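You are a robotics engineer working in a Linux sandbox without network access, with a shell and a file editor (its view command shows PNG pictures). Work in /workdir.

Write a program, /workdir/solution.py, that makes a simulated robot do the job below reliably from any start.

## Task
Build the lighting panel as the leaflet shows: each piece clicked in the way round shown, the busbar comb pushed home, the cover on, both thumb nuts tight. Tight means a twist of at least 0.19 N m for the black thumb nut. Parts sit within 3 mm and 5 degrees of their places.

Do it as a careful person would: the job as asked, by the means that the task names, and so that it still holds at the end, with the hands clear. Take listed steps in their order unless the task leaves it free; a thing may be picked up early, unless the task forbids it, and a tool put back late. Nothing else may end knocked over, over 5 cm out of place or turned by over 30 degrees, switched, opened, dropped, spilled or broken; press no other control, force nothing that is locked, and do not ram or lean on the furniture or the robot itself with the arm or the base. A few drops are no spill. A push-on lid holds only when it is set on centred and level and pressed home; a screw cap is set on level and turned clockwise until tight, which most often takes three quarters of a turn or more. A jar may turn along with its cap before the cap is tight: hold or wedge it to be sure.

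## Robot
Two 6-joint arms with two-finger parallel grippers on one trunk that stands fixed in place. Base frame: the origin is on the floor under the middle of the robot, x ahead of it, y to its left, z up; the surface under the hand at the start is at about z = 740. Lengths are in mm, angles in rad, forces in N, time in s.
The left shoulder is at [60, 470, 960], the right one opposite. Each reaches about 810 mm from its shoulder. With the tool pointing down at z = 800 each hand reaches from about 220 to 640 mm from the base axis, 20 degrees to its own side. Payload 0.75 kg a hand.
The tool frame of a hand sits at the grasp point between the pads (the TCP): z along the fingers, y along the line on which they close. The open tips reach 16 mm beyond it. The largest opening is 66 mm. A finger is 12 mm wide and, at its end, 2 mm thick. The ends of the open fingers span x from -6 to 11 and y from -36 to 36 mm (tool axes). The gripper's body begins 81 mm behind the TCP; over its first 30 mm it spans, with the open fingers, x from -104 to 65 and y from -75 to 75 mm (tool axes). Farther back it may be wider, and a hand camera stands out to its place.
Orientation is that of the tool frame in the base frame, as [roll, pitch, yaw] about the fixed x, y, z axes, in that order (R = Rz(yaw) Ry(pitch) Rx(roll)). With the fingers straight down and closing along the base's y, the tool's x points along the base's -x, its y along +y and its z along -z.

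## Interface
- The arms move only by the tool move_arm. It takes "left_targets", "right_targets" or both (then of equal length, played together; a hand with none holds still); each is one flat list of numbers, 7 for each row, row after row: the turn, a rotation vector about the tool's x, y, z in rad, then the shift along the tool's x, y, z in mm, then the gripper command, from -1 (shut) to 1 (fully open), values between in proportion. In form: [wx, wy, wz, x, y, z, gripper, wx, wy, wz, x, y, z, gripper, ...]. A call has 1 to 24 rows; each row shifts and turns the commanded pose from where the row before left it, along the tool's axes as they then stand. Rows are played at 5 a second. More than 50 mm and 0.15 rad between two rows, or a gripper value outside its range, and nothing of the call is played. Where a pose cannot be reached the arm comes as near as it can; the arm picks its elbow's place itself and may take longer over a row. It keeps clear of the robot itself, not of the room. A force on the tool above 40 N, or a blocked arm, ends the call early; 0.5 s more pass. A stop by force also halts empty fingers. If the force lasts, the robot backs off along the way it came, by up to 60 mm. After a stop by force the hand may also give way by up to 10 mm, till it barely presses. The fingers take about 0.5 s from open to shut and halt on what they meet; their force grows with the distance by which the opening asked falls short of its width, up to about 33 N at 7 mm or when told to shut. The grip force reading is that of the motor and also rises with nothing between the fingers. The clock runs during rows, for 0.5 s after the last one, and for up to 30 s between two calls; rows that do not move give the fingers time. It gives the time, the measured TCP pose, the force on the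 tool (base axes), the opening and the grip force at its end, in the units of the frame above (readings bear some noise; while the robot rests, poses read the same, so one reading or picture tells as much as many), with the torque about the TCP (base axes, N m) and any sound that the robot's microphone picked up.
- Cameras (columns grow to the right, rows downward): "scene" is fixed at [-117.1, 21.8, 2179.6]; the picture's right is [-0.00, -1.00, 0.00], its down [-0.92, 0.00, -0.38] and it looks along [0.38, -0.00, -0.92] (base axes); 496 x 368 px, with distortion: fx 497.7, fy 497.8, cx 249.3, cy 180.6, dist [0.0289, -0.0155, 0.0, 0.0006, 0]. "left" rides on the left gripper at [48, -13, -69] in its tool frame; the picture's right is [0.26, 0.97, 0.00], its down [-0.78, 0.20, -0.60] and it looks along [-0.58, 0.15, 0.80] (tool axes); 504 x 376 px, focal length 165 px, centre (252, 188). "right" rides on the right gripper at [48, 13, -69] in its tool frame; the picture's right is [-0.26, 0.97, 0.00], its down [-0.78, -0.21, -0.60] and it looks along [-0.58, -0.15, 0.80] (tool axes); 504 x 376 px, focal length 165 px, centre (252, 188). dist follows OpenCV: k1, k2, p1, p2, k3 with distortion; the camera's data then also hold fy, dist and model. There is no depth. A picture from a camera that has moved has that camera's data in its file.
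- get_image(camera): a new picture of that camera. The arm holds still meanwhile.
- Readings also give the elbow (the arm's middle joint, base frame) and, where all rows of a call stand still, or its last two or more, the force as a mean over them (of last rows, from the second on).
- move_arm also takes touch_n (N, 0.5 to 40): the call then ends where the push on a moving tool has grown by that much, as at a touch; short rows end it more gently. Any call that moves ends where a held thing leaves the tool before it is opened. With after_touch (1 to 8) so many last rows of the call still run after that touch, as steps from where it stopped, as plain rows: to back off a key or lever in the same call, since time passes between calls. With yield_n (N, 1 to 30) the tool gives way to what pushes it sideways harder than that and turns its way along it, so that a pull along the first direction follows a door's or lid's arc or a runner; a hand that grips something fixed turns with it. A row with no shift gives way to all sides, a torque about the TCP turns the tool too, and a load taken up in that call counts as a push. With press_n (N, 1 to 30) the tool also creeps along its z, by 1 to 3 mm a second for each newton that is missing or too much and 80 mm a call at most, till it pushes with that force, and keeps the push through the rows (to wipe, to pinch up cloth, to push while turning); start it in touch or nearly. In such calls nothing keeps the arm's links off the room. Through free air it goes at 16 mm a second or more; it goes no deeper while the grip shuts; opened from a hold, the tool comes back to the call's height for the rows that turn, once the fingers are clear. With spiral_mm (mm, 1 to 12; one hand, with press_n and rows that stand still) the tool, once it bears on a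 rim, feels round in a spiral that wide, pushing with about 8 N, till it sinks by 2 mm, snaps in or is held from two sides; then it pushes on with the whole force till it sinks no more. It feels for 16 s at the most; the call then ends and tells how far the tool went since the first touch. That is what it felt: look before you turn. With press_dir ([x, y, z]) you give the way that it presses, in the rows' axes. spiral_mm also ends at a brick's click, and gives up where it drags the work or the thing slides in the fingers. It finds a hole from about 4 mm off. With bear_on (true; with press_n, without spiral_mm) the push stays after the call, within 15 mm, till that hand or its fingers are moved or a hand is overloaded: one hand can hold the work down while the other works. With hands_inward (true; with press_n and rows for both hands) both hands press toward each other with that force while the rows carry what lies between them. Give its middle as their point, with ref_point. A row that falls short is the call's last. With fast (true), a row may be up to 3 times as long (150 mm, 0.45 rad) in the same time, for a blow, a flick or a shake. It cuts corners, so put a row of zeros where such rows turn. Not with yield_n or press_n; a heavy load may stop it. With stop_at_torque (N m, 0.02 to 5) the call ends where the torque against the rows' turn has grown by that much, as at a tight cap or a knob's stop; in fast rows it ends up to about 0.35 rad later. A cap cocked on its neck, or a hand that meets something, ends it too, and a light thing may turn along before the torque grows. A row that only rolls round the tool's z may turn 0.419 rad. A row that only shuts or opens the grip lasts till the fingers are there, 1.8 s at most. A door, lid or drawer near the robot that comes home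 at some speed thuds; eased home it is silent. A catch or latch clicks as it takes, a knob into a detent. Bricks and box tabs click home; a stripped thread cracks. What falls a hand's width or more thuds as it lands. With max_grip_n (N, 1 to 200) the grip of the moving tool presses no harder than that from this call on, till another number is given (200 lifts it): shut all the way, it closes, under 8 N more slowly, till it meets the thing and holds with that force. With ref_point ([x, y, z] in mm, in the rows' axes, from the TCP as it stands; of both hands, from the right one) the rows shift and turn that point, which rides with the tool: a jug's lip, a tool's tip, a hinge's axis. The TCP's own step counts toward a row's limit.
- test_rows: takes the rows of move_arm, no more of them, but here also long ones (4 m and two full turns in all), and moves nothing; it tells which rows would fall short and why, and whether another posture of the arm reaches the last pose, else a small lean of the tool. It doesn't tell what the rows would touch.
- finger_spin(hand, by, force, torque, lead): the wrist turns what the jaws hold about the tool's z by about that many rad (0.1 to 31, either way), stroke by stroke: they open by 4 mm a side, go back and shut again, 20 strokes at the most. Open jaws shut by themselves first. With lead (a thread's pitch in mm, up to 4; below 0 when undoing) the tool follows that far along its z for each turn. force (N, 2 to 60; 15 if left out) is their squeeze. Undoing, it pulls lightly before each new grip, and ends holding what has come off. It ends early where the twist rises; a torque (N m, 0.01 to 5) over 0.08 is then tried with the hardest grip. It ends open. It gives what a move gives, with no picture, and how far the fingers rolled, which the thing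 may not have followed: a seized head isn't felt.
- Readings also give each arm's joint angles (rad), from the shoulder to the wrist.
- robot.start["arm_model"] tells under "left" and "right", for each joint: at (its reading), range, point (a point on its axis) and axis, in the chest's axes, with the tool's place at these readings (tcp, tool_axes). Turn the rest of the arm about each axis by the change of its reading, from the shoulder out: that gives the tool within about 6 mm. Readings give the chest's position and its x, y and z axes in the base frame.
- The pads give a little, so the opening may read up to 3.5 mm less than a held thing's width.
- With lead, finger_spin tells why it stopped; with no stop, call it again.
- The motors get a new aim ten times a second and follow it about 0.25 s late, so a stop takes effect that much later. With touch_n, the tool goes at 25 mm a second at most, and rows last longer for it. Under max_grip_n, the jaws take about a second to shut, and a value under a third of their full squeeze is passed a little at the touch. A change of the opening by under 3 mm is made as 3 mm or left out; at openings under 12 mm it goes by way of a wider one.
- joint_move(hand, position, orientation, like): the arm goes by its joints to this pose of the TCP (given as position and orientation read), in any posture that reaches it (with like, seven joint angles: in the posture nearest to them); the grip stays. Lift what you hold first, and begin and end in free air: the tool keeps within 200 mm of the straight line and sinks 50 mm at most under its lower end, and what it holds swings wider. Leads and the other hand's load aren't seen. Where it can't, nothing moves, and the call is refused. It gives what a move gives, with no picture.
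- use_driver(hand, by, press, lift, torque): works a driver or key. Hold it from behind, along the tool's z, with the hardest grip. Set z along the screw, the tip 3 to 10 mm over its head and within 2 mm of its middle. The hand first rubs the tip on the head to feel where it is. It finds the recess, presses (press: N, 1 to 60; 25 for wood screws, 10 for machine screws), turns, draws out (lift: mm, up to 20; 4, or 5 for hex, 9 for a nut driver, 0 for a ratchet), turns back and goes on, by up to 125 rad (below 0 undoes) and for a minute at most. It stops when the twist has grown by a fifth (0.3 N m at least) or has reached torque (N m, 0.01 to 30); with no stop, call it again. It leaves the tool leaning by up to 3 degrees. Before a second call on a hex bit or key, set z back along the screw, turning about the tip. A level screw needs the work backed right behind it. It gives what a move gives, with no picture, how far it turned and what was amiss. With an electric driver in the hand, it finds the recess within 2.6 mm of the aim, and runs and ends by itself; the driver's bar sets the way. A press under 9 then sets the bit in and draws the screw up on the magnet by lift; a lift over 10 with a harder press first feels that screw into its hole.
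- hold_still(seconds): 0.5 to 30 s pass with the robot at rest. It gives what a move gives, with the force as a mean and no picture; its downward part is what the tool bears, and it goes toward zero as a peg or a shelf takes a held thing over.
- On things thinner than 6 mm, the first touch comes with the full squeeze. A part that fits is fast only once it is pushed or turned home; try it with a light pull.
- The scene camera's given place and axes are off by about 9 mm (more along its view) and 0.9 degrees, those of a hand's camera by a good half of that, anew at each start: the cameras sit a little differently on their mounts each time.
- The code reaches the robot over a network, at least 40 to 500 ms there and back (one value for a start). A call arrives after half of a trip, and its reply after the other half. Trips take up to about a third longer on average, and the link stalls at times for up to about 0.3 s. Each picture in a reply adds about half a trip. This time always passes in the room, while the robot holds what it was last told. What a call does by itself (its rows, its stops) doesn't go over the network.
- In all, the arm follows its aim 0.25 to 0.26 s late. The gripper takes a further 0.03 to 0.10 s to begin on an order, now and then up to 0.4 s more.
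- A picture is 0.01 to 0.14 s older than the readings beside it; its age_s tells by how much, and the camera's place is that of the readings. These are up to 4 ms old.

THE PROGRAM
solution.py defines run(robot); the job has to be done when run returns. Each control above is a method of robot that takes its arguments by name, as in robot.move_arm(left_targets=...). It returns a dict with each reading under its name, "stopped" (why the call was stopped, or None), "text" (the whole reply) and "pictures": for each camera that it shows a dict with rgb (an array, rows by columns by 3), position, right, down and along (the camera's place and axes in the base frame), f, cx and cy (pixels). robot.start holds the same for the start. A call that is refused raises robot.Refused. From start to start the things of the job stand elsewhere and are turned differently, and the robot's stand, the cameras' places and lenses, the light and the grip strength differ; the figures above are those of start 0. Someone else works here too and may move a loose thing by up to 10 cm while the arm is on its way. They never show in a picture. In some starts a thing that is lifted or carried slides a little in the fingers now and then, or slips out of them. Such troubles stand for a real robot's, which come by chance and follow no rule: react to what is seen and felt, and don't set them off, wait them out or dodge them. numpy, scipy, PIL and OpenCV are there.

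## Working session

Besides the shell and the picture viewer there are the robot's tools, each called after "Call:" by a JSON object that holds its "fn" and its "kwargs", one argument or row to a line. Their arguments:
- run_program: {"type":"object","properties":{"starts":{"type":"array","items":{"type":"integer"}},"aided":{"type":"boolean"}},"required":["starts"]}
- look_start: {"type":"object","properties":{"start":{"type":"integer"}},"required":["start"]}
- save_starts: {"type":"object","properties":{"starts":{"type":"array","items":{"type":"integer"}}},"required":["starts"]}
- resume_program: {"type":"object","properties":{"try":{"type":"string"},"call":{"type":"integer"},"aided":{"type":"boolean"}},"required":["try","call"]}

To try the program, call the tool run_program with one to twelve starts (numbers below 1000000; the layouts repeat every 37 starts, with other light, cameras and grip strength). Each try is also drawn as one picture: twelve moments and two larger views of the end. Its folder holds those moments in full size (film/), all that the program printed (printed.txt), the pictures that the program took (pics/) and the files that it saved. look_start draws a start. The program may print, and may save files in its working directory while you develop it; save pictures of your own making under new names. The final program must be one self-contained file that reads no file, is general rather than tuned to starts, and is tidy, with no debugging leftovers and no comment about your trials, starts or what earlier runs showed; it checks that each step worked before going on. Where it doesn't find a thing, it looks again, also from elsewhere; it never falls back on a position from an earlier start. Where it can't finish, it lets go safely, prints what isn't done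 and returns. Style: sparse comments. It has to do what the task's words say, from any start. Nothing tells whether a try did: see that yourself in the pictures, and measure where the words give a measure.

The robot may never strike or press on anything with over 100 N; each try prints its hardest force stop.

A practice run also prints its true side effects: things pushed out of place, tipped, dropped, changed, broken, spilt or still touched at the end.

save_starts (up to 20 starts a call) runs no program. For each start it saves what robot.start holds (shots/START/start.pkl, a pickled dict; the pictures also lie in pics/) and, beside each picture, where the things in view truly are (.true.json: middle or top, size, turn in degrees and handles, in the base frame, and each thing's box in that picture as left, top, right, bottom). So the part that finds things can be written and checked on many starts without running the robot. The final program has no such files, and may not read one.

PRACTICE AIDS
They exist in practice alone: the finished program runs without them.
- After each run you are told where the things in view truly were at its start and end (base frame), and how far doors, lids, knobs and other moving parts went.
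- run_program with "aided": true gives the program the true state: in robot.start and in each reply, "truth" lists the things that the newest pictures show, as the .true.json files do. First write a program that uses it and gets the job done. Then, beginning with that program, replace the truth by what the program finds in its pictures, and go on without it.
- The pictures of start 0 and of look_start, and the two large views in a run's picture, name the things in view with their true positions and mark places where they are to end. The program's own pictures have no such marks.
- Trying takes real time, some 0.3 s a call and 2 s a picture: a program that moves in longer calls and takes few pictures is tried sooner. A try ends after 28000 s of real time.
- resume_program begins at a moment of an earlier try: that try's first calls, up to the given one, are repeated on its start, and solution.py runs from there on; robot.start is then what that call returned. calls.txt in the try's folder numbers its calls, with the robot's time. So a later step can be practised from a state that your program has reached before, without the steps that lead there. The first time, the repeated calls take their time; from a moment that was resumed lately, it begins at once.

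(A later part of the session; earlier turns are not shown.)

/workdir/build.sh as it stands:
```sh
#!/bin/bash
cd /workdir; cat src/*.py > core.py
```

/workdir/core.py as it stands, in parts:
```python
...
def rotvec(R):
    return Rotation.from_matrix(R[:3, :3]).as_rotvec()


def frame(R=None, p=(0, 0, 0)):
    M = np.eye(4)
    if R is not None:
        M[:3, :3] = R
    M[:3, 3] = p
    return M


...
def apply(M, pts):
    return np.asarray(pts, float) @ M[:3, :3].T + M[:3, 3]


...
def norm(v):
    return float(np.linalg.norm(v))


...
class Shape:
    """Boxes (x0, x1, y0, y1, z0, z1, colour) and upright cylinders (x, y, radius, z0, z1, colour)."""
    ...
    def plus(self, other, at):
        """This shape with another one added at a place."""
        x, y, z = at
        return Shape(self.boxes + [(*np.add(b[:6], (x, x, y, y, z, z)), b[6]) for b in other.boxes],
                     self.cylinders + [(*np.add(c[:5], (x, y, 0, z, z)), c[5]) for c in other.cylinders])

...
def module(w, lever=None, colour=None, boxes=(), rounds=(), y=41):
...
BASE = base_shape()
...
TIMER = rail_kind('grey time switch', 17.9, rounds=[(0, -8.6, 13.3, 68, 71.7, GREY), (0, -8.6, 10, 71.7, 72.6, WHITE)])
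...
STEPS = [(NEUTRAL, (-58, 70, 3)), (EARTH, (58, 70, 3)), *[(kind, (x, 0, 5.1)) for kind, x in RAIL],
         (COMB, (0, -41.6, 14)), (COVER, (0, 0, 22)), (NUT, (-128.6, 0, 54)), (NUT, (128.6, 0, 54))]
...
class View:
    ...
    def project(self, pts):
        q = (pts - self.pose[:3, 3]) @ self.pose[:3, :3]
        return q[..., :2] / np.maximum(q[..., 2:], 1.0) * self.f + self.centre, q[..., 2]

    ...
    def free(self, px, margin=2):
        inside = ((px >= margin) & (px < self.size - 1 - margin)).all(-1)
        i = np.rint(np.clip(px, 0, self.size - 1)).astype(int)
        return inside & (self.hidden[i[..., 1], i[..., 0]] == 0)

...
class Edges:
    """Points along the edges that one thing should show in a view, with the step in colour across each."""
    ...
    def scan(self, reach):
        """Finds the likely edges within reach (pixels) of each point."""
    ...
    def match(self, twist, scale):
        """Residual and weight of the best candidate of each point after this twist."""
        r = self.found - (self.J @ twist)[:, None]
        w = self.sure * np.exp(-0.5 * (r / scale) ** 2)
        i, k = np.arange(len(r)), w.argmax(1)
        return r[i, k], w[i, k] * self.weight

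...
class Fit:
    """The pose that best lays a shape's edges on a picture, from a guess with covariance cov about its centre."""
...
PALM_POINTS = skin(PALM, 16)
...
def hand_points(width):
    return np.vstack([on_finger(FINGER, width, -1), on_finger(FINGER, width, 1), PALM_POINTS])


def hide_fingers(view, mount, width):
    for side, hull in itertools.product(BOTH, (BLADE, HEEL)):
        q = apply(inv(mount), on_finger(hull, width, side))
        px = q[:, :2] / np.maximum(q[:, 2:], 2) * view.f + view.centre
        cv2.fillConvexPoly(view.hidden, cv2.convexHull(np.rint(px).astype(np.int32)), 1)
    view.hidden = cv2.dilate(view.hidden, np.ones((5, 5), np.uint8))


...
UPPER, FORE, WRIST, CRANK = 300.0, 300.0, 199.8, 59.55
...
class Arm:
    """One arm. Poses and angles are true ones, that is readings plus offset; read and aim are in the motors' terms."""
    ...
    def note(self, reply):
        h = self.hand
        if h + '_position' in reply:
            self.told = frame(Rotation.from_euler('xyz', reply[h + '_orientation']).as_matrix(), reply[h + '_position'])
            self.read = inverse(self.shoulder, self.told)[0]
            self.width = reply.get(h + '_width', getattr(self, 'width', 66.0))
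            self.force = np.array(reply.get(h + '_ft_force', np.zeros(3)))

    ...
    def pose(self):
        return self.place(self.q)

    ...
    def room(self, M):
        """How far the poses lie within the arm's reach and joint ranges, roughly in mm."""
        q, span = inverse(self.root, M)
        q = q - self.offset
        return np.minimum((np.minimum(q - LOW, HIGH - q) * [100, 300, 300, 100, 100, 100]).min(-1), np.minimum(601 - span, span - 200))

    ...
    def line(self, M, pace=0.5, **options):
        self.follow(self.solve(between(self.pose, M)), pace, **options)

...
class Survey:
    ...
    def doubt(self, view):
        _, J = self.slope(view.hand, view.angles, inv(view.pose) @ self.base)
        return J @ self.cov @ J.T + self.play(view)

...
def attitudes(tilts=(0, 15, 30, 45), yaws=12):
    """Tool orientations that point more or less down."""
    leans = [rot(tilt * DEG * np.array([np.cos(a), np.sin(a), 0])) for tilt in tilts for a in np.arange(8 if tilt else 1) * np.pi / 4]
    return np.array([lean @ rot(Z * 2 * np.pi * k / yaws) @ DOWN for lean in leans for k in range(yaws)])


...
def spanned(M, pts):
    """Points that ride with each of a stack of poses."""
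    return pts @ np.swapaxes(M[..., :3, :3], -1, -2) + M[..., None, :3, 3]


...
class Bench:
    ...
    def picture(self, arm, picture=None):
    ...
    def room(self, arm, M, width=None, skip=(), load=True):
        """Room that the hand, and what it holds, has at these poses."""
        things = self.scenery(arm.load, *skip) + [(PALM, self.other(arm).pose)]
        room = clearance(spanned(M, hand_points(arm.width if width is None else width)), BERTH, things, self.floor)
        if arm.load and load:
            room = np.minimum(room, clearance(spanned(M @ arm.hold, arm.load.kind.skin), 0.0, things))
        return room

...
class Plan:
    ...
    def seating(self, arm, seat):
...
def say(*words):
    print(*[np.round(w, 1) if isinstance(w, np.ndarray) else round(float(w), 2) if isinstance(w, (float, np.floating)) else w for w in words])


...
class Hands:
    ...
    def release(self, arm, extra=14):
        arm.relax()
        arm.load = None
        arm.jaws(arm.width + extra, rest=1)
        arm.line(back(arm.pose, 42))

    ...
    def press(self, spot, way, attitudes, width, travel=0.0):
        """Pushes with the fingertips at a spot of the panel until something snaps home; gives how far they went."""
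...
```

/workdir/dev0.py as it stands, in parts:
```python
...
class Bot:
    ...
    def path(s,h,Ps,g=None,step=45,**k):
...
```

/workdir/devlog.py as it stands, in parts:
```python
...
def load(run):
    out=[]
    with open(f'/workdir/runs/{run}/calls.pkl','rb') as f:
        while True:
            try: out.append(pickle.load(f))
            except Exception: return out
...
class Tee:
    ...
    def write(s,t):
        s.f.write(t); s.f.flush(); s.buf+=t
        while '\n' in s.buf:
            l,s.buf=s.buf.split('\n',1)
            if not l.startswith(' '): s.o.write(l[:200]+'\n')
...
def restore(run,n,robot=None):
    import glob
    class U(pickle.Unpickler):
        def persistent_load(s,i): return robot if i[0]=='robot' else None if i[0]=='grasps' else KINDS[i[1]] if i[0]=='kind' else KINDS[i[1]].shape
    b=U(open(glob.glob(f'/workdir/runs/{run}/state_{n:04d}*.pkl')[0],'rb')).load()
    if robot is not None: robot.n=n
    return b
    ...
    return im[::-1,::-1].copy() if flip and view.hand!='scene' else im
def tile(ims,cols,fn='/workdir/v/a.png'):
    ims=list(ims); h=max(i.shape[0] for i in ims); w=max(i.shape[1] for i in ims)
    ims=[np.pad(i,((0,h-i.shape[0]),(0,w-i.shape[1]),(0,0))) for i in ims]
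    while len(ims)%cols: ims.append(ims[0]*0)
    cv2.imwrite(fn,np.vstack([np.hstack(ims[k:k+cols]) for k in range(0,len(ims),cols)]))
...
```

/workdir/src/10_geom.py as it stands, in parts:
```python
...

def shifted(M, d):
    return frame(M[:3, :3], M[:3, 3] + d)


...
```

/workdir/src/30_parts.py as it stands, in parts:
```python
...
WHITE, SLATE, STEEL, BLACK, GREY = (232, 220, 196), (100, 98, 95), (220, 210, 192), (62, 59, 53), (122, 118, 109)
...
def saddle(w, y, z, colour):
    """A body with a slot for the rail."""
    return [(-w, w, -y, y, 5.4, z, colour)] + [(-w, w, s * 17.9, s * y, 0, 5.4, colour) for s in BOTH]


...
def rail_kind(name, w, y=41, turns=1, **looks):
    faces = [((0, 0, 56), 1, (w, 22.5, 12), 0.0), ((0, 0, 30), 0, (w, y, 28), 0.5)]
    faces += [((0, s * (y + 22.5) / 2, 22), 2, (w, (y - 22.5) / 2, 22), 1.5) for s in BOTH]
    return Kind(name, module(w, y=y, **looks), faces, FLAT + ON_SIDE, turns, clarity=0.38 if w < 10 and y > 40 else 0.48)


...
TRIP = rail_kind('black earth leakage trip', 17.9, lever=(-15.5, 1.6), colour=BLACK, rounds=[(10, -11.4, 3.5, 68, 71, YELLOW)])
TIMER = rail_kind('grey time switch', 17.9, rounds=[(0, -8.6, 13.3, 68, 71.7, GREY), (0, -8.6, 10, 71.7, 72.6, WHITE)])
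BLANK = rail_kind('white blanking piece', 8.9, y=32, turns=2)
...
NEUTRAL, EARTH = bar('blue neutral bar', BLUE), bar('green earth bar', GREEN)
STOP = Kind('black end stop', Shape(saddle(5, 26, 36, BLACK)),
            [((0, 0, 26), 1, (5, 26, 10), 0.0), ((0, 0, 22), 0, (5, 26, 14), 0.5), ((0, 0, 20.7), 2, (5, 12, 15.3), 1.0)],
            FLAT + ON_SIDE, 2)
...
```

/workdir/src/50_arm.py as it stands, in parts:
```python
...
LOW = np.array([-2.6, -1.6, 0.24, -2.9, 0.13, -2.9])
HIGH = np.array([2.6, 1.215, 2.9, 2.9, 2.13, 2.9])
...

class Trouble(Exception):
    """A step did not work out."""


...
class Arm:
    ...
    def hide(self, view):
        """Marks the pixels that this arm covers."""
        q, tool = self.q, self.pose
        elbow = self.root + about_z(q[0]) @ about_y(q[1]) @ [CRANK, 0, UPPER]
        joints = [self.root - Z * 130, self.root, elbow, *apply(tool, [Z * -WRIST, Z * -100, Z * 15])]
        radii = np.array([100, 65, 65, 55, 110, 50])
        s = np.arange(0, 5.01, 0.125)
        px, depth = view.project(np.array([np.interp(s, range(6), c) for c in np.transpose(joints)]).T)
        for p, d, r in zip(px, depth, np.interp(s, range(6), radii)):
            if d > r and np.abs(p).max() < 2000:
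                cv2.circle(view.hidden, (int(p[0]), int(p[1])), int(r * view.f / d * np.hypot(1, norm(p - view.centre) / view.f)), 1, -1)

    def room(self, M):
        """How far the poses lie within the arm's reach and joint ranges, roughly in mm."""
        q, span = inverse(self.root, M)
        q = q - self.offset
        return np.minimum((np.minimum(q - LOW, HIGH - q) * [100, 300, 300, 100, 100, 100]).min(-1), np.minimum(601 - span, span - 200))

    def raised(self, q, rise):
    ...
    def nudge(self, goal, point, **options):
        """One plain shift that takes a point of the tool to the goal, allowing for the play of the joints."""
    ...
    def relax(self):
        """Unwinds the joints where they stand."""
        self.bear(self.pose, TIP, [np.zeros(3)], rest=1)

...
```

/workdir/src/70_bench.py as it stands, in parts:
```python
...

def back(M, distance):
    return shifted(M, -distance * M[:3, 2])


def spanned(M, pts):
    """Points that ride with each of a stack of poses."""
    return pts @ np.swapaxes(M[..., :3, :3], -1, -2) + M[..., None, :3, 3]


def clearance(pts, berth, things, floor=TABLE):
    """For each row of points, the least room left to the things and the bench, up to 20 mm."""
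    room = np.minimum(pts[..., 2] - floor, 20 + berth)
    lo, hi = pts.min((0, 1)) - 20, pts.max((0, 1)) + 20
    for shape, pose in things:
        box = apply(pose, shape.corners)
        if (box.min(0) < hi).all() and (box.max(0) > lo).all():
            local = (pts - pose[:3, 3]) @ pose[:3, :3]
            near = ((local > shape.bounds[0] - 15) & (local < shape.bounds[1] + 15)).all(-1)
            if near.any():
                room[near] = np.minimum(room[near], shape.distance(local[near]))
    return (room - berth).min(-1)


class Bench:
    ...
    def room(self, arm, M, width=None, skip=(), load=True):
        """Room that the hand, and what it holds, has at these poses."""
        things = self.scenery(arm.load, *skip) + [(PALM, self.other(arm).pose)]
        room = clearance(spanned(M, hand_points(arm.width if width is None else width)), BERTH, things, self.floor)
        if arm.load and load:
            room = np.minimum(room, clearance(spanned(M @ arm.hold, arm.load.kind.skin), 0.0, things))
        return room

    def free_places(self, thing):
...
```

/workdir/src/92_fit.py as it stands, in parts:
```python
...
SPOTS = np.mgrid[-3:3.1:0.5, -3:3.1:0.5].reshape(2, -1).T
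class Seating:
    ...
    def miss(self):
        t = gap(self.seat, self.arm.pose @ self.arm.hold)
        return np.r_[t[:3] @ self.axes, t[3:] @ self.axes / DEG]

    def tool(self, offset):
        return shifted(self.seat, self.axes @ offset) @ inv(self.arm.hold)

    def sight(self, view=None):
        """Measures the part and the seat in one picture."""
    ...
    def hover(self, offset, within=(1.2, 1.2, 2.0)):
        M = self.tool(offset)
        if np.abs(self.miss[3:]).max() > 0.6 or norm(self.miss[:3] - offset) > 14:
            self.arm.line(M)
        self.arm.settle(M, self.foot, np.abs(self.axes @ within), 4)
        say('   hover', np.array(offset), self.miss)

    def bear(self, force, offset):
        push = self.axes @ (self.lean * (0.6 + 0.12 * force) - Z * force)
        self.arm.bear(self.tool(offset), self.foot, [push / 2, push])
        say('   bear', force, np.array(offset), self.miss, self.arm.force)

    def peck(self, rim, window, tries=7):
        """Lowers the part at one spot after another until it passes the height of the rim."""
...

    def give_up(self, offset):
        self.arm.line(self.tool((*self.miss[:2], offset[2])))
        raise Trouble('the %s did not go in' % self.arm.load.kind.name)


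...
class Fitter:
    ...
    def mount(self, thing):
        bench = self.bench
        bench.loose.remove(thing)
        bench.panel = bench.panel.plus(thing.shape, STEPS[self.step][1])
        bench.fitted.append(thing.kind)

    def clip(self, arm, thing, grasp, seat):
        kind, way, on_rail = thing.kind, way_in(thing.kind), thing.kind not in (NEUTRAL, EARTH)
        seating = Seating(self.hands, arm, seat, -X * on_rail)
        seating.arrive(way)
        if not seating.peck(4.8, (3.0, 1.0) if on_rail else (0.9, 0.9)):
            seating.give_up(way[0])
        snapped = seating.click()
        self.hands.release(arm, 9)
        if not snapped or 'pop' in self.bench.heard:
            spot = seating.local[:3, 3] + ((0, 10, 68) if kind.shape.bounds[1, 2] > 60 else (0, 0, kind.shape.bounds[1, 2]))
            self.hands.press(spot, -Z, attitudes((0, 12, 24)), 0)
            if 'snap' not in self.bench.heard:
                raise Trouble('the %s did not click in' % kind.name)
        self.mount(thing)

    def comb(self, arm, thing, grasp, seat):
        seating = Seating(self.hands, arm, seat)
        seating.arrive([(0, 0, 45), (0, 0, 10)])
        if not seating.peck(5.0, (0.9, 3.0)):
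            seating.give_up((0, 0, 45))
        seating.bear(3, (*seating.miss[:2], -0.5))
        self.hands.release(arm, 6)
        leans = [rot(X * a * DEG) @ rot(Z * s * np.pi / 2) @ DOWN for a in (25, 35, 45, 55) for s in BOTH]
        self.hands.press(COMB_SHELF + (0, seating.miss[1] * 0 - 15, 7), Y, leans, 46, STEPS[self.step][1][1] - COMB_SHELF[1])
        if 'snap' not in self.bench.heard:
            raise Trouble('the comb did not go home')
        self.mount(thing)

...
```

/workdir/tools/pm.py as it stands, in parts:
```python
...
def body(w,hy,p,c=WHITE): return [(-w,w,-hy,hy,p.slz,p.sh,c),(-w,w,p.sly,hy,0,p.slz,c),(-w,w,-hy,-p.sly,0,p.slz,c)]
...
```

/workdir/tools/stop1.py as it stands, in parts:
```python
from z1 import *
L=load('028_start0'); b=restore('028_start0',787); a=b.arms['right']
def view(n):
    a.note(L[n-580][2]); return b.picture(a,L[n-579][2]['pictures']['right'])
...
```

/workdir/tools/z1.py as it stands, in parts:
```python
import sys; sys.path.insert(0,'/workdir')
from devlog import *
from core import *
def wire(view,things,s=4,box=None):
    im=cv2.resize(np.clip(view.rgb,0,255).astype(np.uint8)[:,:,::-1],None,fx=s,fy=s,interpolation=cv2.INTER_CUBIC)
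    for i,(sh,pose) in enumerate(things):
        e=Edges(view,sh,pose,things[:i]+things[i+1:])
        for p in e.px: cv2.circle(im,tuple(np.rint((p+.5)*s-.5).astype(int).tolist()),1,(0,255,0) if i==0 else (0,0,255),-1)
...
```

```bash
cd /workdir; cp solution.py tools/driver.py; cat > solution.py <<'EOF'
import sys; sys.path.insert(0,'/workdir')
from core import *
from devlog import *
import re
def run(robot):
    a=Arm(robot,'right',lambda r:0); out=[]
    def test(Ms):
        A=a.aim; rows=[]
        for B in Ms:
            rows+=[*rotvec(A[:3,:3].T@B[:3,:3]),*((B-A)[:3,3]@A[:3,:3]),1.0]; A=B
        return robot.test_rows(right_targets=[float(x) for x in rows])['text']
    rng=np.random.default_rng(0); n=0
    Rs=attitudes((0,20,40,55,70))
    while n<260:
        M=frame(Rs[rng.integers(len(Rs))],(rng.uniform(120,330),rng.uniform(-330,200),rng.choice([760,800,850,950])))
        if a.room(M)<8 or (M[:3,3]-200*M[:3,2])[0]>230: continue
        n+=1; t=test([M]); out.append((M,t))
    pickle.dump(out,open('/workdir/body.pkl','wb'))
    print(out[0][1][:600]); print(sum('body' in t for _,t in out))
EOF
```

```text
(no output)
```

Call:
{"fn": "run_program", "kwargs": {
  "starts": [0],
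  "aided": true
}}

```text
start 0: the program ran to its end; ended at 29 s after 260 calls; force stops 0; side effects: none; picture: runs/029_start0/film.png
truly, at the start (base frame, mm): busbar comb middle [332.0, 77.0, 748.0], turned 89.0 degrees; white panel cover middle [408.0, 410.0, 766.0], turned -91.0 degrees; blue neutral bar middle [574.0, 322.0, 748.0], turned -150.0 degrees; green earth bar middle [698.0, 419.0, 748.0], turned -154.0 degrees; red main switch middle [504.0, -431.0, 758.0], turned 16.0 degrees; black earth leakage trip middle [407.0, -116.0, 758.0], turned -13.0 degrees; green breaker middle [367.0, -265.0, 778.0], turned -91.0 degrees; green breaker middle [597.0, -148.0, 778.0], turned -80.0 degrees; yellow breaker middle [398.0, -327.0, 778.0], turned -68.0 degrees; blue breaker middle [334.0, -210.0, 778.0], turned -81.0 degrees; blue breaker middle [521.0, -268.0, 778.0], turned -107.0 degrees; grey time switch middle [634.0, -293.0, 758.0], turned -170.0 degrees; white blanking piece middle [320.0, -61.0, 749.0], turned -166.0 degrees; black end stop middle [636.0, -68.0, 745.0], turned -52.0 degrees; black thumb nut middle [766.0, -360.0, 748.0], turned 75.0 degrees; black thumb nut middle [555.0, -335.0, 748.0], turned 175.0 degrees
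truly, at the end (base frame, mm): busbar comb middle [332.0, 77.0, 748.0], turned 89.0 degrees; white panel cover middle [408.0, 410.0, 766.0], turned -91.0 degrees; blue neutral bar middle [574.0, 322.0, 748.0], turned -150.0 degrees; green earth bar middle [698.0, 419.0, 748.0], turned -154.0 degrees; red main switch middle [504.0, -431.0, 758.0], turned 16.0 degrees; black earth leakage trip middle [407.0, -116.0, 758.0], turned -13.0 degrees; green breaker middle [367.0, -265.0, 778.0], turned -91.0 degrees; green breaker middle [597.0, -148.0, 778.0], turned -80.0 degrees; yellow breaker middle [398.0, -327.0, 778.0], turned -68.0 degrees; blue breaker middle [334.0, -210.0, 778.0], turned -81.0 degrees; blue breaker middle [521.0, -268.0, 778.0], turned -107.0 degrees; grey time switch middle [634.0, -293.0, 758.0], turned -170.0 degrees; white blanking piece middle [320.0, -61.0, 749.0], turned -166.0 degrees; black end stop middle [636.0, -68.0, 745.0], turned -52.0 degrees; black thumb nut middle [766.0, -360.0, 748.0], turned 75.0 degrees; black thumb nut middle [555.0, -335.0, 748.0], turned 175.0 degrees
right hand would fall short: row 1 (row 1: joint 6 at its end (1 is at the shoulder); short by 47.0 mm and 0.541 rad; another posture of the arm reaches the last pose)
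119
```

```bash
cd /workdir; cp tools/driver.py solution.py; cat > tools/body.py <<'EOF'
import sys; sys.path.insert(0,'/workdir')
from devlog import *
from core import *
from plot import *
import re,collections
D=pickle.load(open('/workdir/body.pkl','rb'))
print(collections.Counter(re.sub(r'[\d.]+','#',t)[:120] for _,t in D).most_common(8))
sh=np.array([60,-470,960.])
im=np.full((700,1400,3),255,np.uint8)
for M,t in D:
    w=M[:3,3]-WRIST*M[:3,2]
    c=(0,0,255) if 'body' in t else (0,160,0) if 'short' not in t else (200,200,200)
    P=apply(M,np.vstack([PALM_POINTS,[[0,0,-200],[0,0,0]]]))
    p=P[np.hypot(P[:,0],P[:,1]).argmin()]
    cv2.circle(im,(int(350-w[1]),int(450-w[0]*1.5)),3,c,-1)
    cv2.circle(im,(int(1050-w[1]),int(1300-w[2])),3,c,-1)
cv2.line(im,(0,450),(700,450),0);cv2.line(im,(350,0),(350,700),0)
cv2.imwrite('/workdir/v/a.png',im)
EOF
cd tools; python body.py
```

```text
[("right hand would fall short: row # (row #: the arm would meet the robot's body; short by # mm and # rad; no clear postur", 119), ('every row is in reach', 95), ('right hand would fall short: row # (row #: joint # at its end (# is at the shoulder); short by # mm and # rad; no clear ', 21), ('right hand would fall short: row # (row #: joint # at its end (# is at the shoulder); short by # mm and # rad; another p', 20), ("right hand would fall short: row # (row #: the arm can't take that pose from this posture; short by # mm and # rad; anot", 2), ("right hand would fall short: row # (row #: the arm can't take that pose from this posture; short by # mm and # rad; no c", 2), ('right hand would fall short: row # (row #: the arm would meet the other arm; short by # mm and # rad; no clear posture r', 1)]
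```

View /workdir/v/a.png

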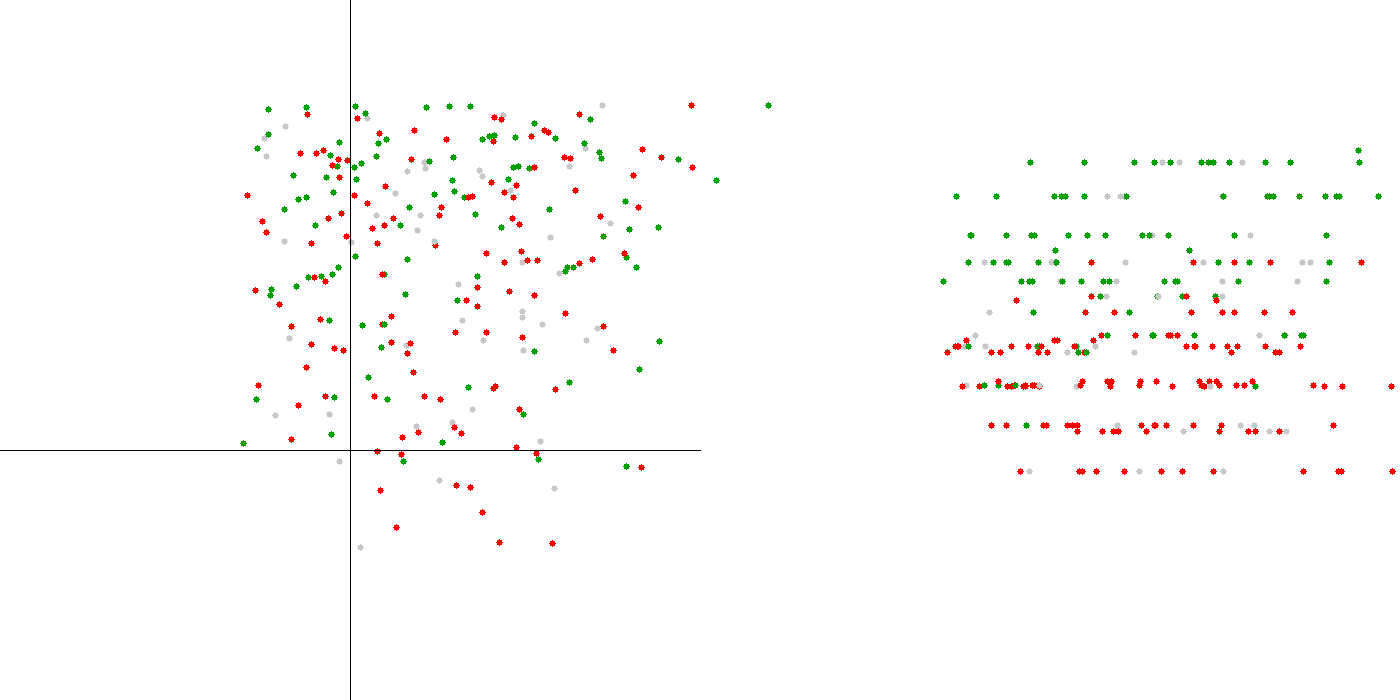

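```bash
cd /workdir; cat > tools/body2.py <<'EOF'
import sys; sys.path.insert(0,'/workdir')
from devlog import *
from core import *
D=[(M,'body' in t,t) for M,t in pickle.load(open('/workdir/body.pkl','rb')) if 'body' in t or 'short' not in t]
M=np.array([d[0] for d in D]); bad=np.array([d[1] for d in D])
P=spanned(M,hand_points(66))
res=[]
for X0 in range(140,300,5):
  for Z0 in range(780,920,5):
    d=np.stack([P[...,0]-X0,P[...,2]-Z0],-1); d=(np.linalg.norm(np.maximum(d,0),axis=-1)+np.minimum(d.max(-1),0)).min(1)
    for m in range(0,50,2):
        res.append((((d<m)!=bad).sum(),X0,Z0,m,(bad&(d>=m)).sum()))
res.sort(); print(len(D),res[:8])
_,X0,Z0,m,_=res[0]
d=np.stack([P[...,0]-X0,P[...,2]-Z0],-1); d=(np.linalg.norm(np.maximum(d,0),axis=-1)+np.minimum(d.max(-1),0)); k=d.argmin(1); d=d.min(1)
for i in np.flatnonzero((d<m)!=bad): print(bad[i],d[i].round(),M[i,:3,3].round(),M[i,:3,2].round(2),hand_points(66)[k[i]].round(),D[i][2][75:110])
EOF
cd tools; python body2.py
```

```text
214 [(np.int64(7), 150, 795, 32, np.int64(3)), (np.int64(7), 150, 815, 20, np.int64(0)), (np.int64(7), 155, 800, 26, np.int64(3)), (np.int64(7), 155, 805, 26, np.int64(0)), (np.int64(7), 155, 810, 22, np.int64(0)), (np.int64(7), 155, 825, 12, np.int64(0)), (np.int64(7), 160, 805, 20, np.int64(3)), (np.int64(7), 160, 820, 6, np.int64(6))]
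False 32.0 [121.  80. 850.] [ 0.    0.34 -0.94] [  9. -36.  15.] 
True 35.0 [ 224. -243.  850.] [ 0.58 -0.58 -0.57] [ -0.  61. -46.] ody; short by 8.0 mm and 0.035 rad;
True 37.0 [169. -46. 850.] [ 0.45  0.45 -0.77] [-7. 42.  0.] ody; short by 5.0 mm and 0.052 rad;
False 25.0 [253.  20. 760.] [ 0.24  0.24 -0.94] [ 66. -26. -72.] 
False 24.0 [207.  32. 760.] [ 0.    0.34 -0.94] [ 66. -26. -72.] 
True 37.0 [ 195. -243.  850.] [ 0.    0.34 -0.94] [ 9. 36. 15.] ody; short by 7.0 mm and 0.052 rad;
False 25.0 [276. -51. 800.] [ 0.58 -0.58 -0.57] [ 66.  26. -98.] 
```

```bash
cd /workdir; cat > tools/body3.py <<'EOF'
import sys; sys.path.insert(0,'/workdir')
from devlog import *
from core import *
D=[(M,'body' in t,t) for M,t in pickle.load(open('/workdir/body.pkl','rb')) if 'body' in t or 'short' not in t]
L=load('028_start0'); b=restore('028_start0',736); a=b.arms['right']
for n in (737,740,743): a.note(L[n-579][2]); D.append((a.told,True,''))
M=np.array([d[0] for d in D]); bad=np.array([d[1] for d in D])
B=np.array([(0,-35,0,15),(0,35,0,15),(0,-55,-70,27),(0,55,-70,27),(42,0,-85,33),(-80,0,-117,34),(0,0,-190,42)])
P=spanned(M,B[:,:3])
res=[]
for X0 in range(130,200,5):
  for Z0 in range(780,860,5):
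    d=np.stack([P[...,0]-X0,P[...,2]-Z0],-1); d=(d.max(-1)-B[:,3]).min(1)
    for m in range(0,50,2):
        res.append((int(((d<m)&~bad).sum()+10*(bad&(d>=m)).sum()),X0,Z0,m))
res.sort(); print(len(D),res[:8])
EOF
cd tools; python body3.py
```

```text
217 [(15, 130, 810, 36), (15, 135, 815, 30), (15, 140, 820, 26), (15, 145, 825, 20), (15, 150, 830, 16), (15, 155, 835, 10), (15, 160, 840, 6), (15, 165, 845, 0)]
```

```bash
cd /workdir; cat > tools/dial.py <<'EOF'
from z1 import *
L=load('028_start0'); b=restore('028_start0',787); a=b.arms['right']
panel=BASE
for k,at in STEPS[:11]: panel=panel.plus(k.shape,at)
V=[]
for n in range(740,836):
    if L[n-579][0]!='get_image' or n<737: continue
    a.note(L[n-580][2]); v=b.picture(a,L[n-579][2]['pictures']['right']); 
    v.hidden[:]=0; hide_fingers(v,b.mounts['right'],a.width)
    f=Fit(v,panel,b.survey.base,b.survey.doubt(v))
    P=f.pose@frame(p=(72,0,5.1)); px,d=v.project(apply(P,(0,-9,70)))
    if f.share>.4 and v.free(px,15) and d<170: V.append((v,P,px)); print(n,f.share,d)
ims=[]
for v,P,px in V[-6:]:
    x,y=px.astype(int); ims.append(wire(v,[(TIMER.shape,P)],6,(max(0,x-40),max(0,y-40),x+40,y+40)))
tile(ims,3)
pickle.dump(V,open('/tmp/dial.pkl','wb'))
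EOF
cd tools; python dial.py
```

```text
772 0.4163817447287257 119.34808508379646
775 0.44808340041035594 107.35171896186924
817 0.47251846386073865 138.00100768424562
820 0.4835212336094956 115.3133235877696
822 0.40685918259057496 72.87848118885167
```

View /workdir/v/a.png

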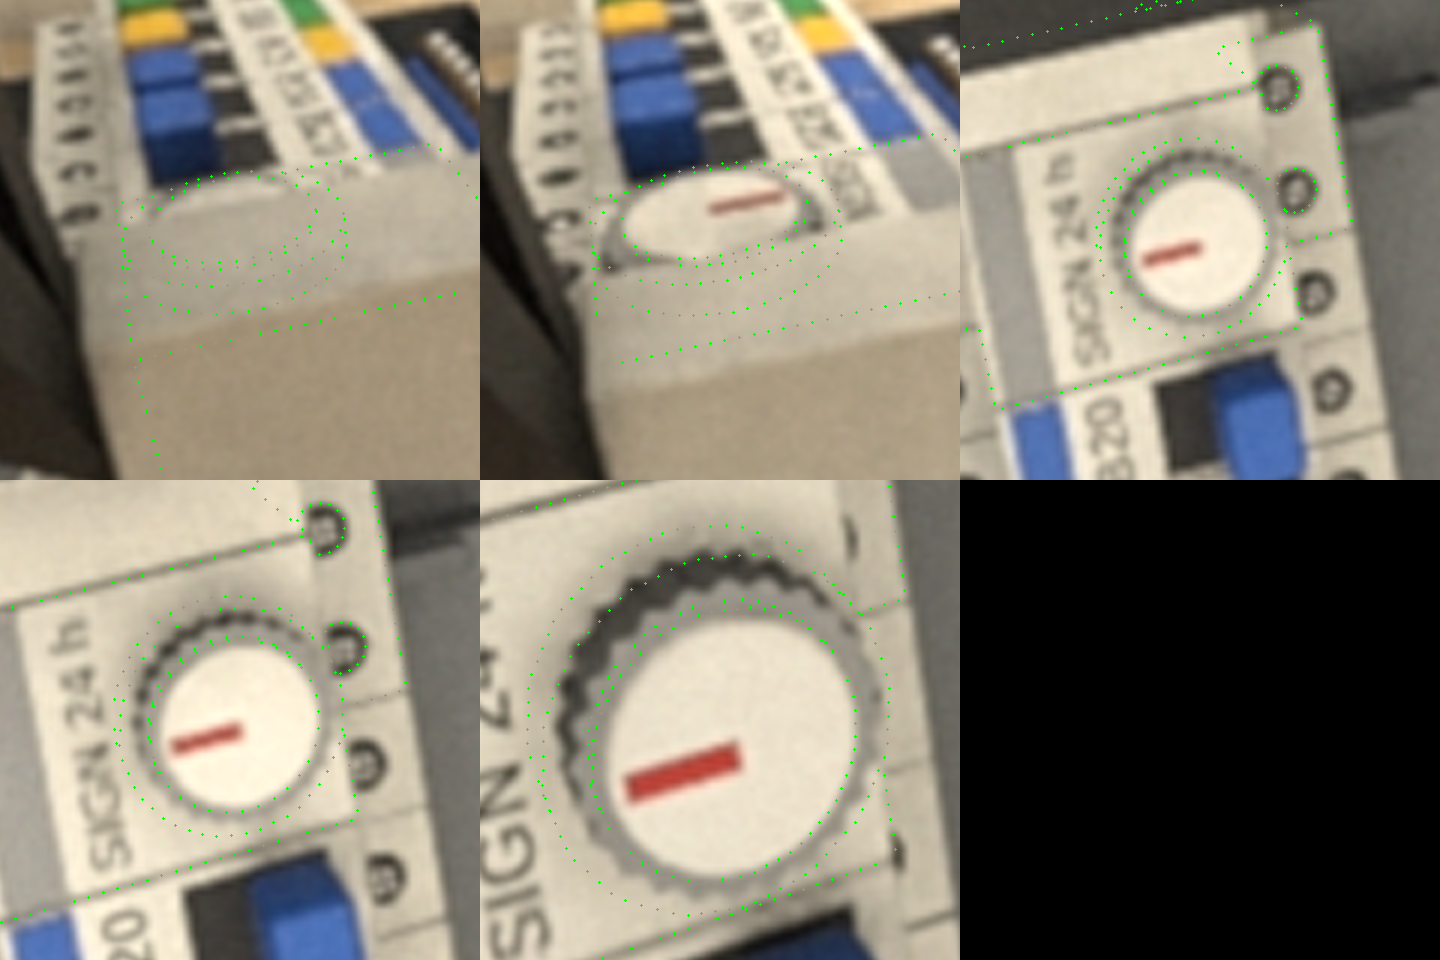

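```bash
cd /workdir; cat >> tools/dial.py <<'EOF'
from scipy.optimize import minimize
def shape(p): return module(17.9,boxes=[(-17.4,17.4,13.6,21,68,68.2,(165,160,150))],rounds=[(0,p[0],p[1],68,p[2],(150,142,128)),(0,p[0],p[3],p[2],p[2]+.3,WHITE)])
def cost(p):
    c=0
    for v,P,px in V[-3:]:
        e=Edges(v,shape(p),P); e.scan(5); r,w=e.match(np.zeros(6),1.5); q=apply(inv(P),e.pts); k=(np.hypot(q[:,0],q[:,1]+9)<15)&(q[:,2]>67); c-=w[k].sum()/e.weight[k].sum()
    return c
r=minimize(cost,[-9,11.5,72.5,9.2],method='Nelder-Mead',options=dict(initial_simplex=np.vstack([np.zeros(4),np.eye(4)*.6])+[-9,11.5,72.5,9.2],maxfev=200)); print(r.x,r.fun)
ims=[]
for v,P,px in V[-3:]:
    x,y=px.astype(int); ims.append(wire(v,[(shape(r.x),P)],5,(max(0,x-60),max(0,y-40),x+60,y+40)))
tile(ims,3)
EOF
cd tools; python dial.py
```

```text
772 0.4163817447287257 119.34808508379646
775 0.44808340041035594 107.35171896186924
817 0.47251846386073865 138.00100768424562
820 0.4835212336094956 115.3133235877696
822 0.40685918259057496 72.87848118885167
[-8.92 11.55 72.51  9.34] -1.9510718215765357
```

View /workdir/v/a.png

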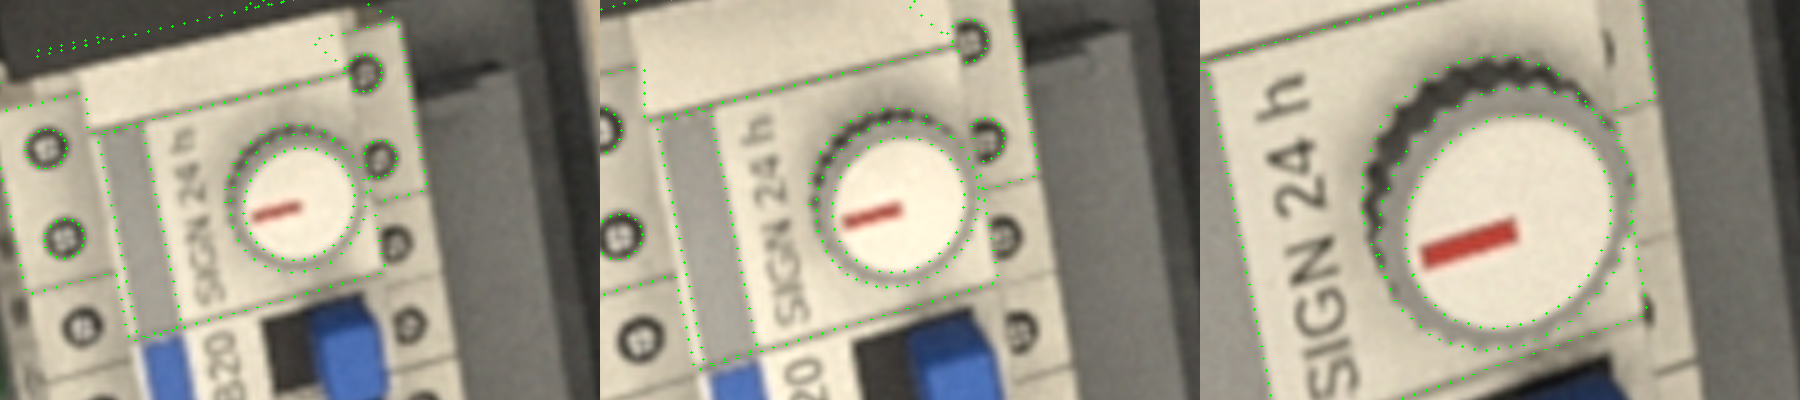

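```bash
cd /workdir; python - <<'EOF'
p='/workdir/src/30_parts.py'; s=open(p).read()
s=s.replace("""TIMER = rail_kind('grey time switch', 17.9, rounds=[(0, -8.6, 13.3, 68, 71.7, GREY), (0, -8.6, 10, 71.7, 72.6, WHITE)])""",
"""TIMER = rail_kind('grey time switch', 17.9, boxes=[(-17.4, 17.4, 13.6, 21, 68, 68.2, (165, 160, 150))],
                  rounds=[(0, -9, 11.5, 68, 72.5, (150, 142, 128)), (0, -9, 9.3, 72.5, 72.8, WHITE)])""")
s=s.replace("Shape(saddle(5, 26, 36, BLACK))","Shape(saddle(4.8, 25.7, 35.7, BLACK))")
s=s.replace("[((0, 0, 26), 1, (5, 26, 10), 0.0), ((0, 0, 22), 0, (5, 26, 14), 0.5), ((0, 0, 20.7), 2, (5, 12, 15.3), 1.0)]","[((0, 0, 25.7), 1, (5, 25.7, 10), 0.0), ((0, 0, 22), 0, (4.8, 26, 14), 0.5), ((0, 0, 20.5), 2, (5, 12, 15.1), 1.0)]")
open(p,'w').write(s)
p='/workdir/src/10_geom.py'; s=open(p).read()
s=s.replace('''def shifted(M, d):
    return frame(M[:3, :3], M[:3, 3] + d)
''','''def spanned(M, pts):
    """Points that ride with each of a stack of poses."""
    return pts @ np.swapaxes(M[..., :3, :3], -1, -2) + M[..., None, :3, 3]


def shifted(M, d):
    return frame(M[:3, :3], M[:3, 3] + d)


def back(M, distance):
    return shifted(M, -distance * M[:3, 2])
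''')
open(p,'w').write(s)
p='/workdir/src/70_bench.py'; s=open(p).read()
a=s.index('def back(M'); b=s.index('def clearance'); s=s[:a]+s[b:]
s=s.replace("""        if arm.load and load:
            room = np.minimum(room, clearance(spanned(M @ arm.hold, arm.load.kind.skin), 0.0, things))
        return room
""","""        if arm.load and load:
            room = np.minimum(room, clearance(spanned(M @ arm.hold, arm.load.kind.skin), 0.0, things))
        return np.minimum(room, off_stand(M) + 10)
""")
open(p,'w').write(s)
p='/workdir/src/50_arm.py'; s=open(p).read()
s=s.replace('''class Trouble(Exception):''','''def off_stand(M):
    """Room between the hand and the plate that the arms stand on."""
    balls = np.array([(0, -35, 0, 15), (0, 35, 0, 15), (0, -55, -70, 27), (0, 55, -70, 27), (42, 0, -85, 33),
                      (-80, 0, -117, 34), (0, 0, -190, 42)])
    return ((spanned(M, balls[:, :3])[..., ::2] - [165, 847]).max(-1) - balls[:, 3]).min(-1)


class Trouble(Exception):''')
s=s.replace('''        return np.minimum((np.minimum(q - LOW, HIGH - q) * [100, 300, 300, 100, 100, 100]).min(-1), np.minimum(601 - span, span - 200))
''','''        ranges = (np.minimum(q - LOW, HIGH - q) * [100, 300, 300, 100, 100, 100]).min(-1)
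        return np.min([ranges, 601 - span, span - 200, off_stand(M)], axis=0)
''')
a=s.index("        px, depth = view.project(np.array([np.interp(s, range(6), c)"); b=s.index("    def room(self, M):")
s=s[:a]+'''        balls = np.array([np.interp(s, range(6), c) for c in np.transpose(joints)]).T - view.pose[:3, 3]
        rays = view.rays(np.mgrid[3:view.size[1]:6, 3:view.size[0]:6].reshape(2, -1)[::-1].T)
        along = np.maximum(rays @ balls.T, 0) / np.linalg.norm(rays, axis=1)[:, None]
        covered = ((balls ** 2).sum(1) - along ** 2 < np.interp(s, range(6), radii) ** 2).any(1)
        view.hidden |= cv2.resize(np.uint8(covered).reshape(len(range(3, view.size[1], 6)), -1), view.hidden.shape[::-1])

'''+s[b:]
open(p,'w').write(s)

p='/workdir/src/92_fit.py'; s=open(p).read()
a=s.index("    def bear(self, force, offset):"); b=s.index("    def give_up(")
s=s[:a]+'''    def bear(self, force, offset, aside=0.8):
        push = self.axes @ (self.lean * aside - Z * force)
        self.arm.bear(self.tool(offset), self.foot, [push / 2, push])
        say('   bear', force, np.array(offset), self.miss, self.arm.force)

    def sink(self, spot):
        """Lowers the part until it rests on something."""
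        for _ in range(6):
            goal = self.miss[2] - 5
            self.bear(1.5, (*spot, goal))
            if self.miss[2] > goal + 2:
                break

    def pecks(self, rim, window, tries=7):
        """Sets the part down at one spot after another; yields whether it has passed the height of the rim."""
        belief, trim = np.exp(-0.5 * (SPOTS ** 2).sum(1) / 1.1 ** 2), np.zeros(2)

        def passes(spots):
            return np.exp(-0.5 * (((spots[..., None, :] - SPOTS) / window) ** 4).sum(-1))

        for k in range(tries):
            spot = SPOTS[(passes(SPOTS) @ belief).argmax()]
            self.hover((*spot, rim + 3), (0.9, 0.8, 2.0))
            self.arm.nudge(self.seat[:3, 3] + self.axes @ (*spot, rim - 2), self.foot)
            say('   nudged', self.miss)
            self.sink(spot + trim)
            yield self.miss[2] < rim - 2.6
            belief *= 1 - 0.9 * passes(self.miss[:2])
            trim = np.clip(trim + 0.5 * (spot - self.miss[:2]), -1.5, 1.5)
            self.arm.relax()
            if k % 2:
                self.hover((*spot, rim + 4))
                self.sight()

    def click(self):
        """Presses ever harder, and a little towards the neighbour, until the part snaps in."""
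        for force in (2, 8, 15, 20, 24, 28, 32):
            if 'snap' not in self.bench.heard and (force > 2 or self.miss[0] * self.lean[0] < -0.7):
                self.bear(force, np.clip(self.miss[:3], (-1, -0.5, -20), (0, 0.5, 20)), 3 + 0.05 * force)
        return 'snap' in self.bench.heard

'''+s[b:]
a=s.index("        if not seating.peck(4.8"); b=s.index("        self.mount(thing)\n\n    def comb")
s=s[:a]+'''        for k, sunk in enumerate(seating.pecks(4.8, (3.0, 1.0) if on_rail else (0.9, 0.9))):
            if (sunk or k > 2) and seating.click() or (sunk and not on_rail):
                break
        else:
            seating.give_up(way[0])
        self.hands.release(arm, 9)
        for _ in range(2):
            if self.bench.heard.rfind('snap') <= self.bench.heard.rfind('pop'):
                top = kind.shape.bounds[1, 2]
                self.hands.press(seating.local[:3, 3] + ((0, 10, 68) if top > 60 else (0, 0, top)), -Z, attitudes((0, 12, 24)), 0)
        if self.bench.heard.rfind('snap') <= self.bench.heard.rfind('pop'):
            raise Trouble('the %s did not click in' % kind.name)
'''+s[b:]
s=s.replace("        if not seating.peck(5.0, (0.9, 3.0)):","        if not any(seating.pecks(5.0, (0.9, 3.0))):")
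s=s.replace("        seating.bear(3, (*seating.miss[:2], -0.5))\n","")
open(p,'w').write(s)
EOF
./build.sh; sed -i "s/^FROM=.*/FROM=('028_start0',787); UNTIL=13/" solution.py; python -c "import core"
```

```text
(no output)
```

Call:
{"fn": "resume_program", "kwargs": {
  "try": "028_start0",
  "call": 787,
  "aided": true
}}

```text
start 0: the program ran to its end; ended at 1986 s after 162 calls; force stops 0; side effects: none; picture: runs/030_start0/film.png
truly, at the start (base frame, mm): busbar comb middle [332.0, 77.0, 748.0], turned 89.0 degrees; white panel cover middle [408.0, 410.0, 766.0], turned -91.0 degrees; blue neutral bar middle [574.0, 322.0, 748.0], turned -150.0 degrees; green earth bar middle [698.0, 419.0, 748.0], turned -154.0 degrees; red main switch middle [504.0, -431.0, 758.0], turned 16.0 degrees; black earth leakage trip middle [407.0, -116.0, 758.0], turned -13.0 degrees; green breaker middle [367.0, -265.0, 778.0], turned -91.0 degrees; green breaker middle [597.0, -148.0, 778.0], turned -80.0 degrees; yellow breaker middle [398.0, -327.0, 778.0], turned -68.0 degrees; blue breaker middle [334.0, -210.0, 778.0], turned -81.0 degrees; blue breaker middle [521.0, -268.0, 778.0], turned -107.0 degrees; grey time switch middle [634.0, -293.0, 758.0], turned -170.0 degrees; white blanking piece middle [320.0, -61.0, 749.0], turned -166.0 degrees; black end stop middle [636.0, -68.0, 745.0], turned -52.0 degrees; black thumb nut middle [766.0, -360.0, 748.0], turned 75.0 degrees; black thumb nut middle [555.0, -335.0, 748.0], turned 175.0 degrees
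truly, at the end (base frame, mm): busbar comb middle [433.0, 74.0, 762.0], turned -90.0 degrees; white panel cover middle [374.0, 470.0, 766.0], turned -94.0 degrees; blue neutral bar middle [545.0, 133.0, 756.0], turned 90.0 degrees; green earth bar middle [545.0, 17.0, 756.0], turned 90.0 degrees; red main switch middle [475.0, 165.0, 784.0], turned -90.0 degrees; black earth leakage trip middle [475.0, 129.0, 784.0], turned -90.0 degrees; green breaker middle [475.0, 102.0, 784.0], turned -90.0 degrees; green breaker middle [475.0, 84.0, 784.0], turned -90.0 degrees; yellow breaker middle [475.0, 66.0, 784.0], turned -90.0 degrees; blue breaker middle [475.0, 30.0, 784.0], turned -90.0 degrees; blue breaker middle [475.0, 48.0, 784.0], turned -90.0 degrees; grey time switch middle [475.0, 3.0, 782.0], turned -90.0 degrees; white blanking piece middle [475.0, -24.0, 779.0], turned 90.0 degrees; black end stop middle [475.0, -38.0, 763.0], turned 90.0 degrees; black thumb nut middle [766.0, -360.0, 748.0], turned 75.0 degrees; black thumb nut middle [555.0, -335.0, 748.0], turned 175.0 degrees
TROUBLE the left arm was stopped: stopped in row 5 (left hand): the arm was blocked (hand on something outside); the commanded pose is now the measured one 895
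TROUBLE the busbar comb is not as it was 899
FAILED Traceback (most recent call last):
. File "solution.py", line 11, in run
.   F.advance(); save(F.bench,'_%d'%F.step); nv=dump_views(nv)
.   ~~~~~~~~~^^
. File "/workdir/core.py", line 1981, in advance
.   plan = self.plan(kind, at, failures)
. File "/workdir/core.py", line 1927, in plan
.   raise Trouble('found no way to bring the %s' % kind.name)
core.Trouble: found no way to bring the busbar comb

step 12 call 949 cpu 71
```

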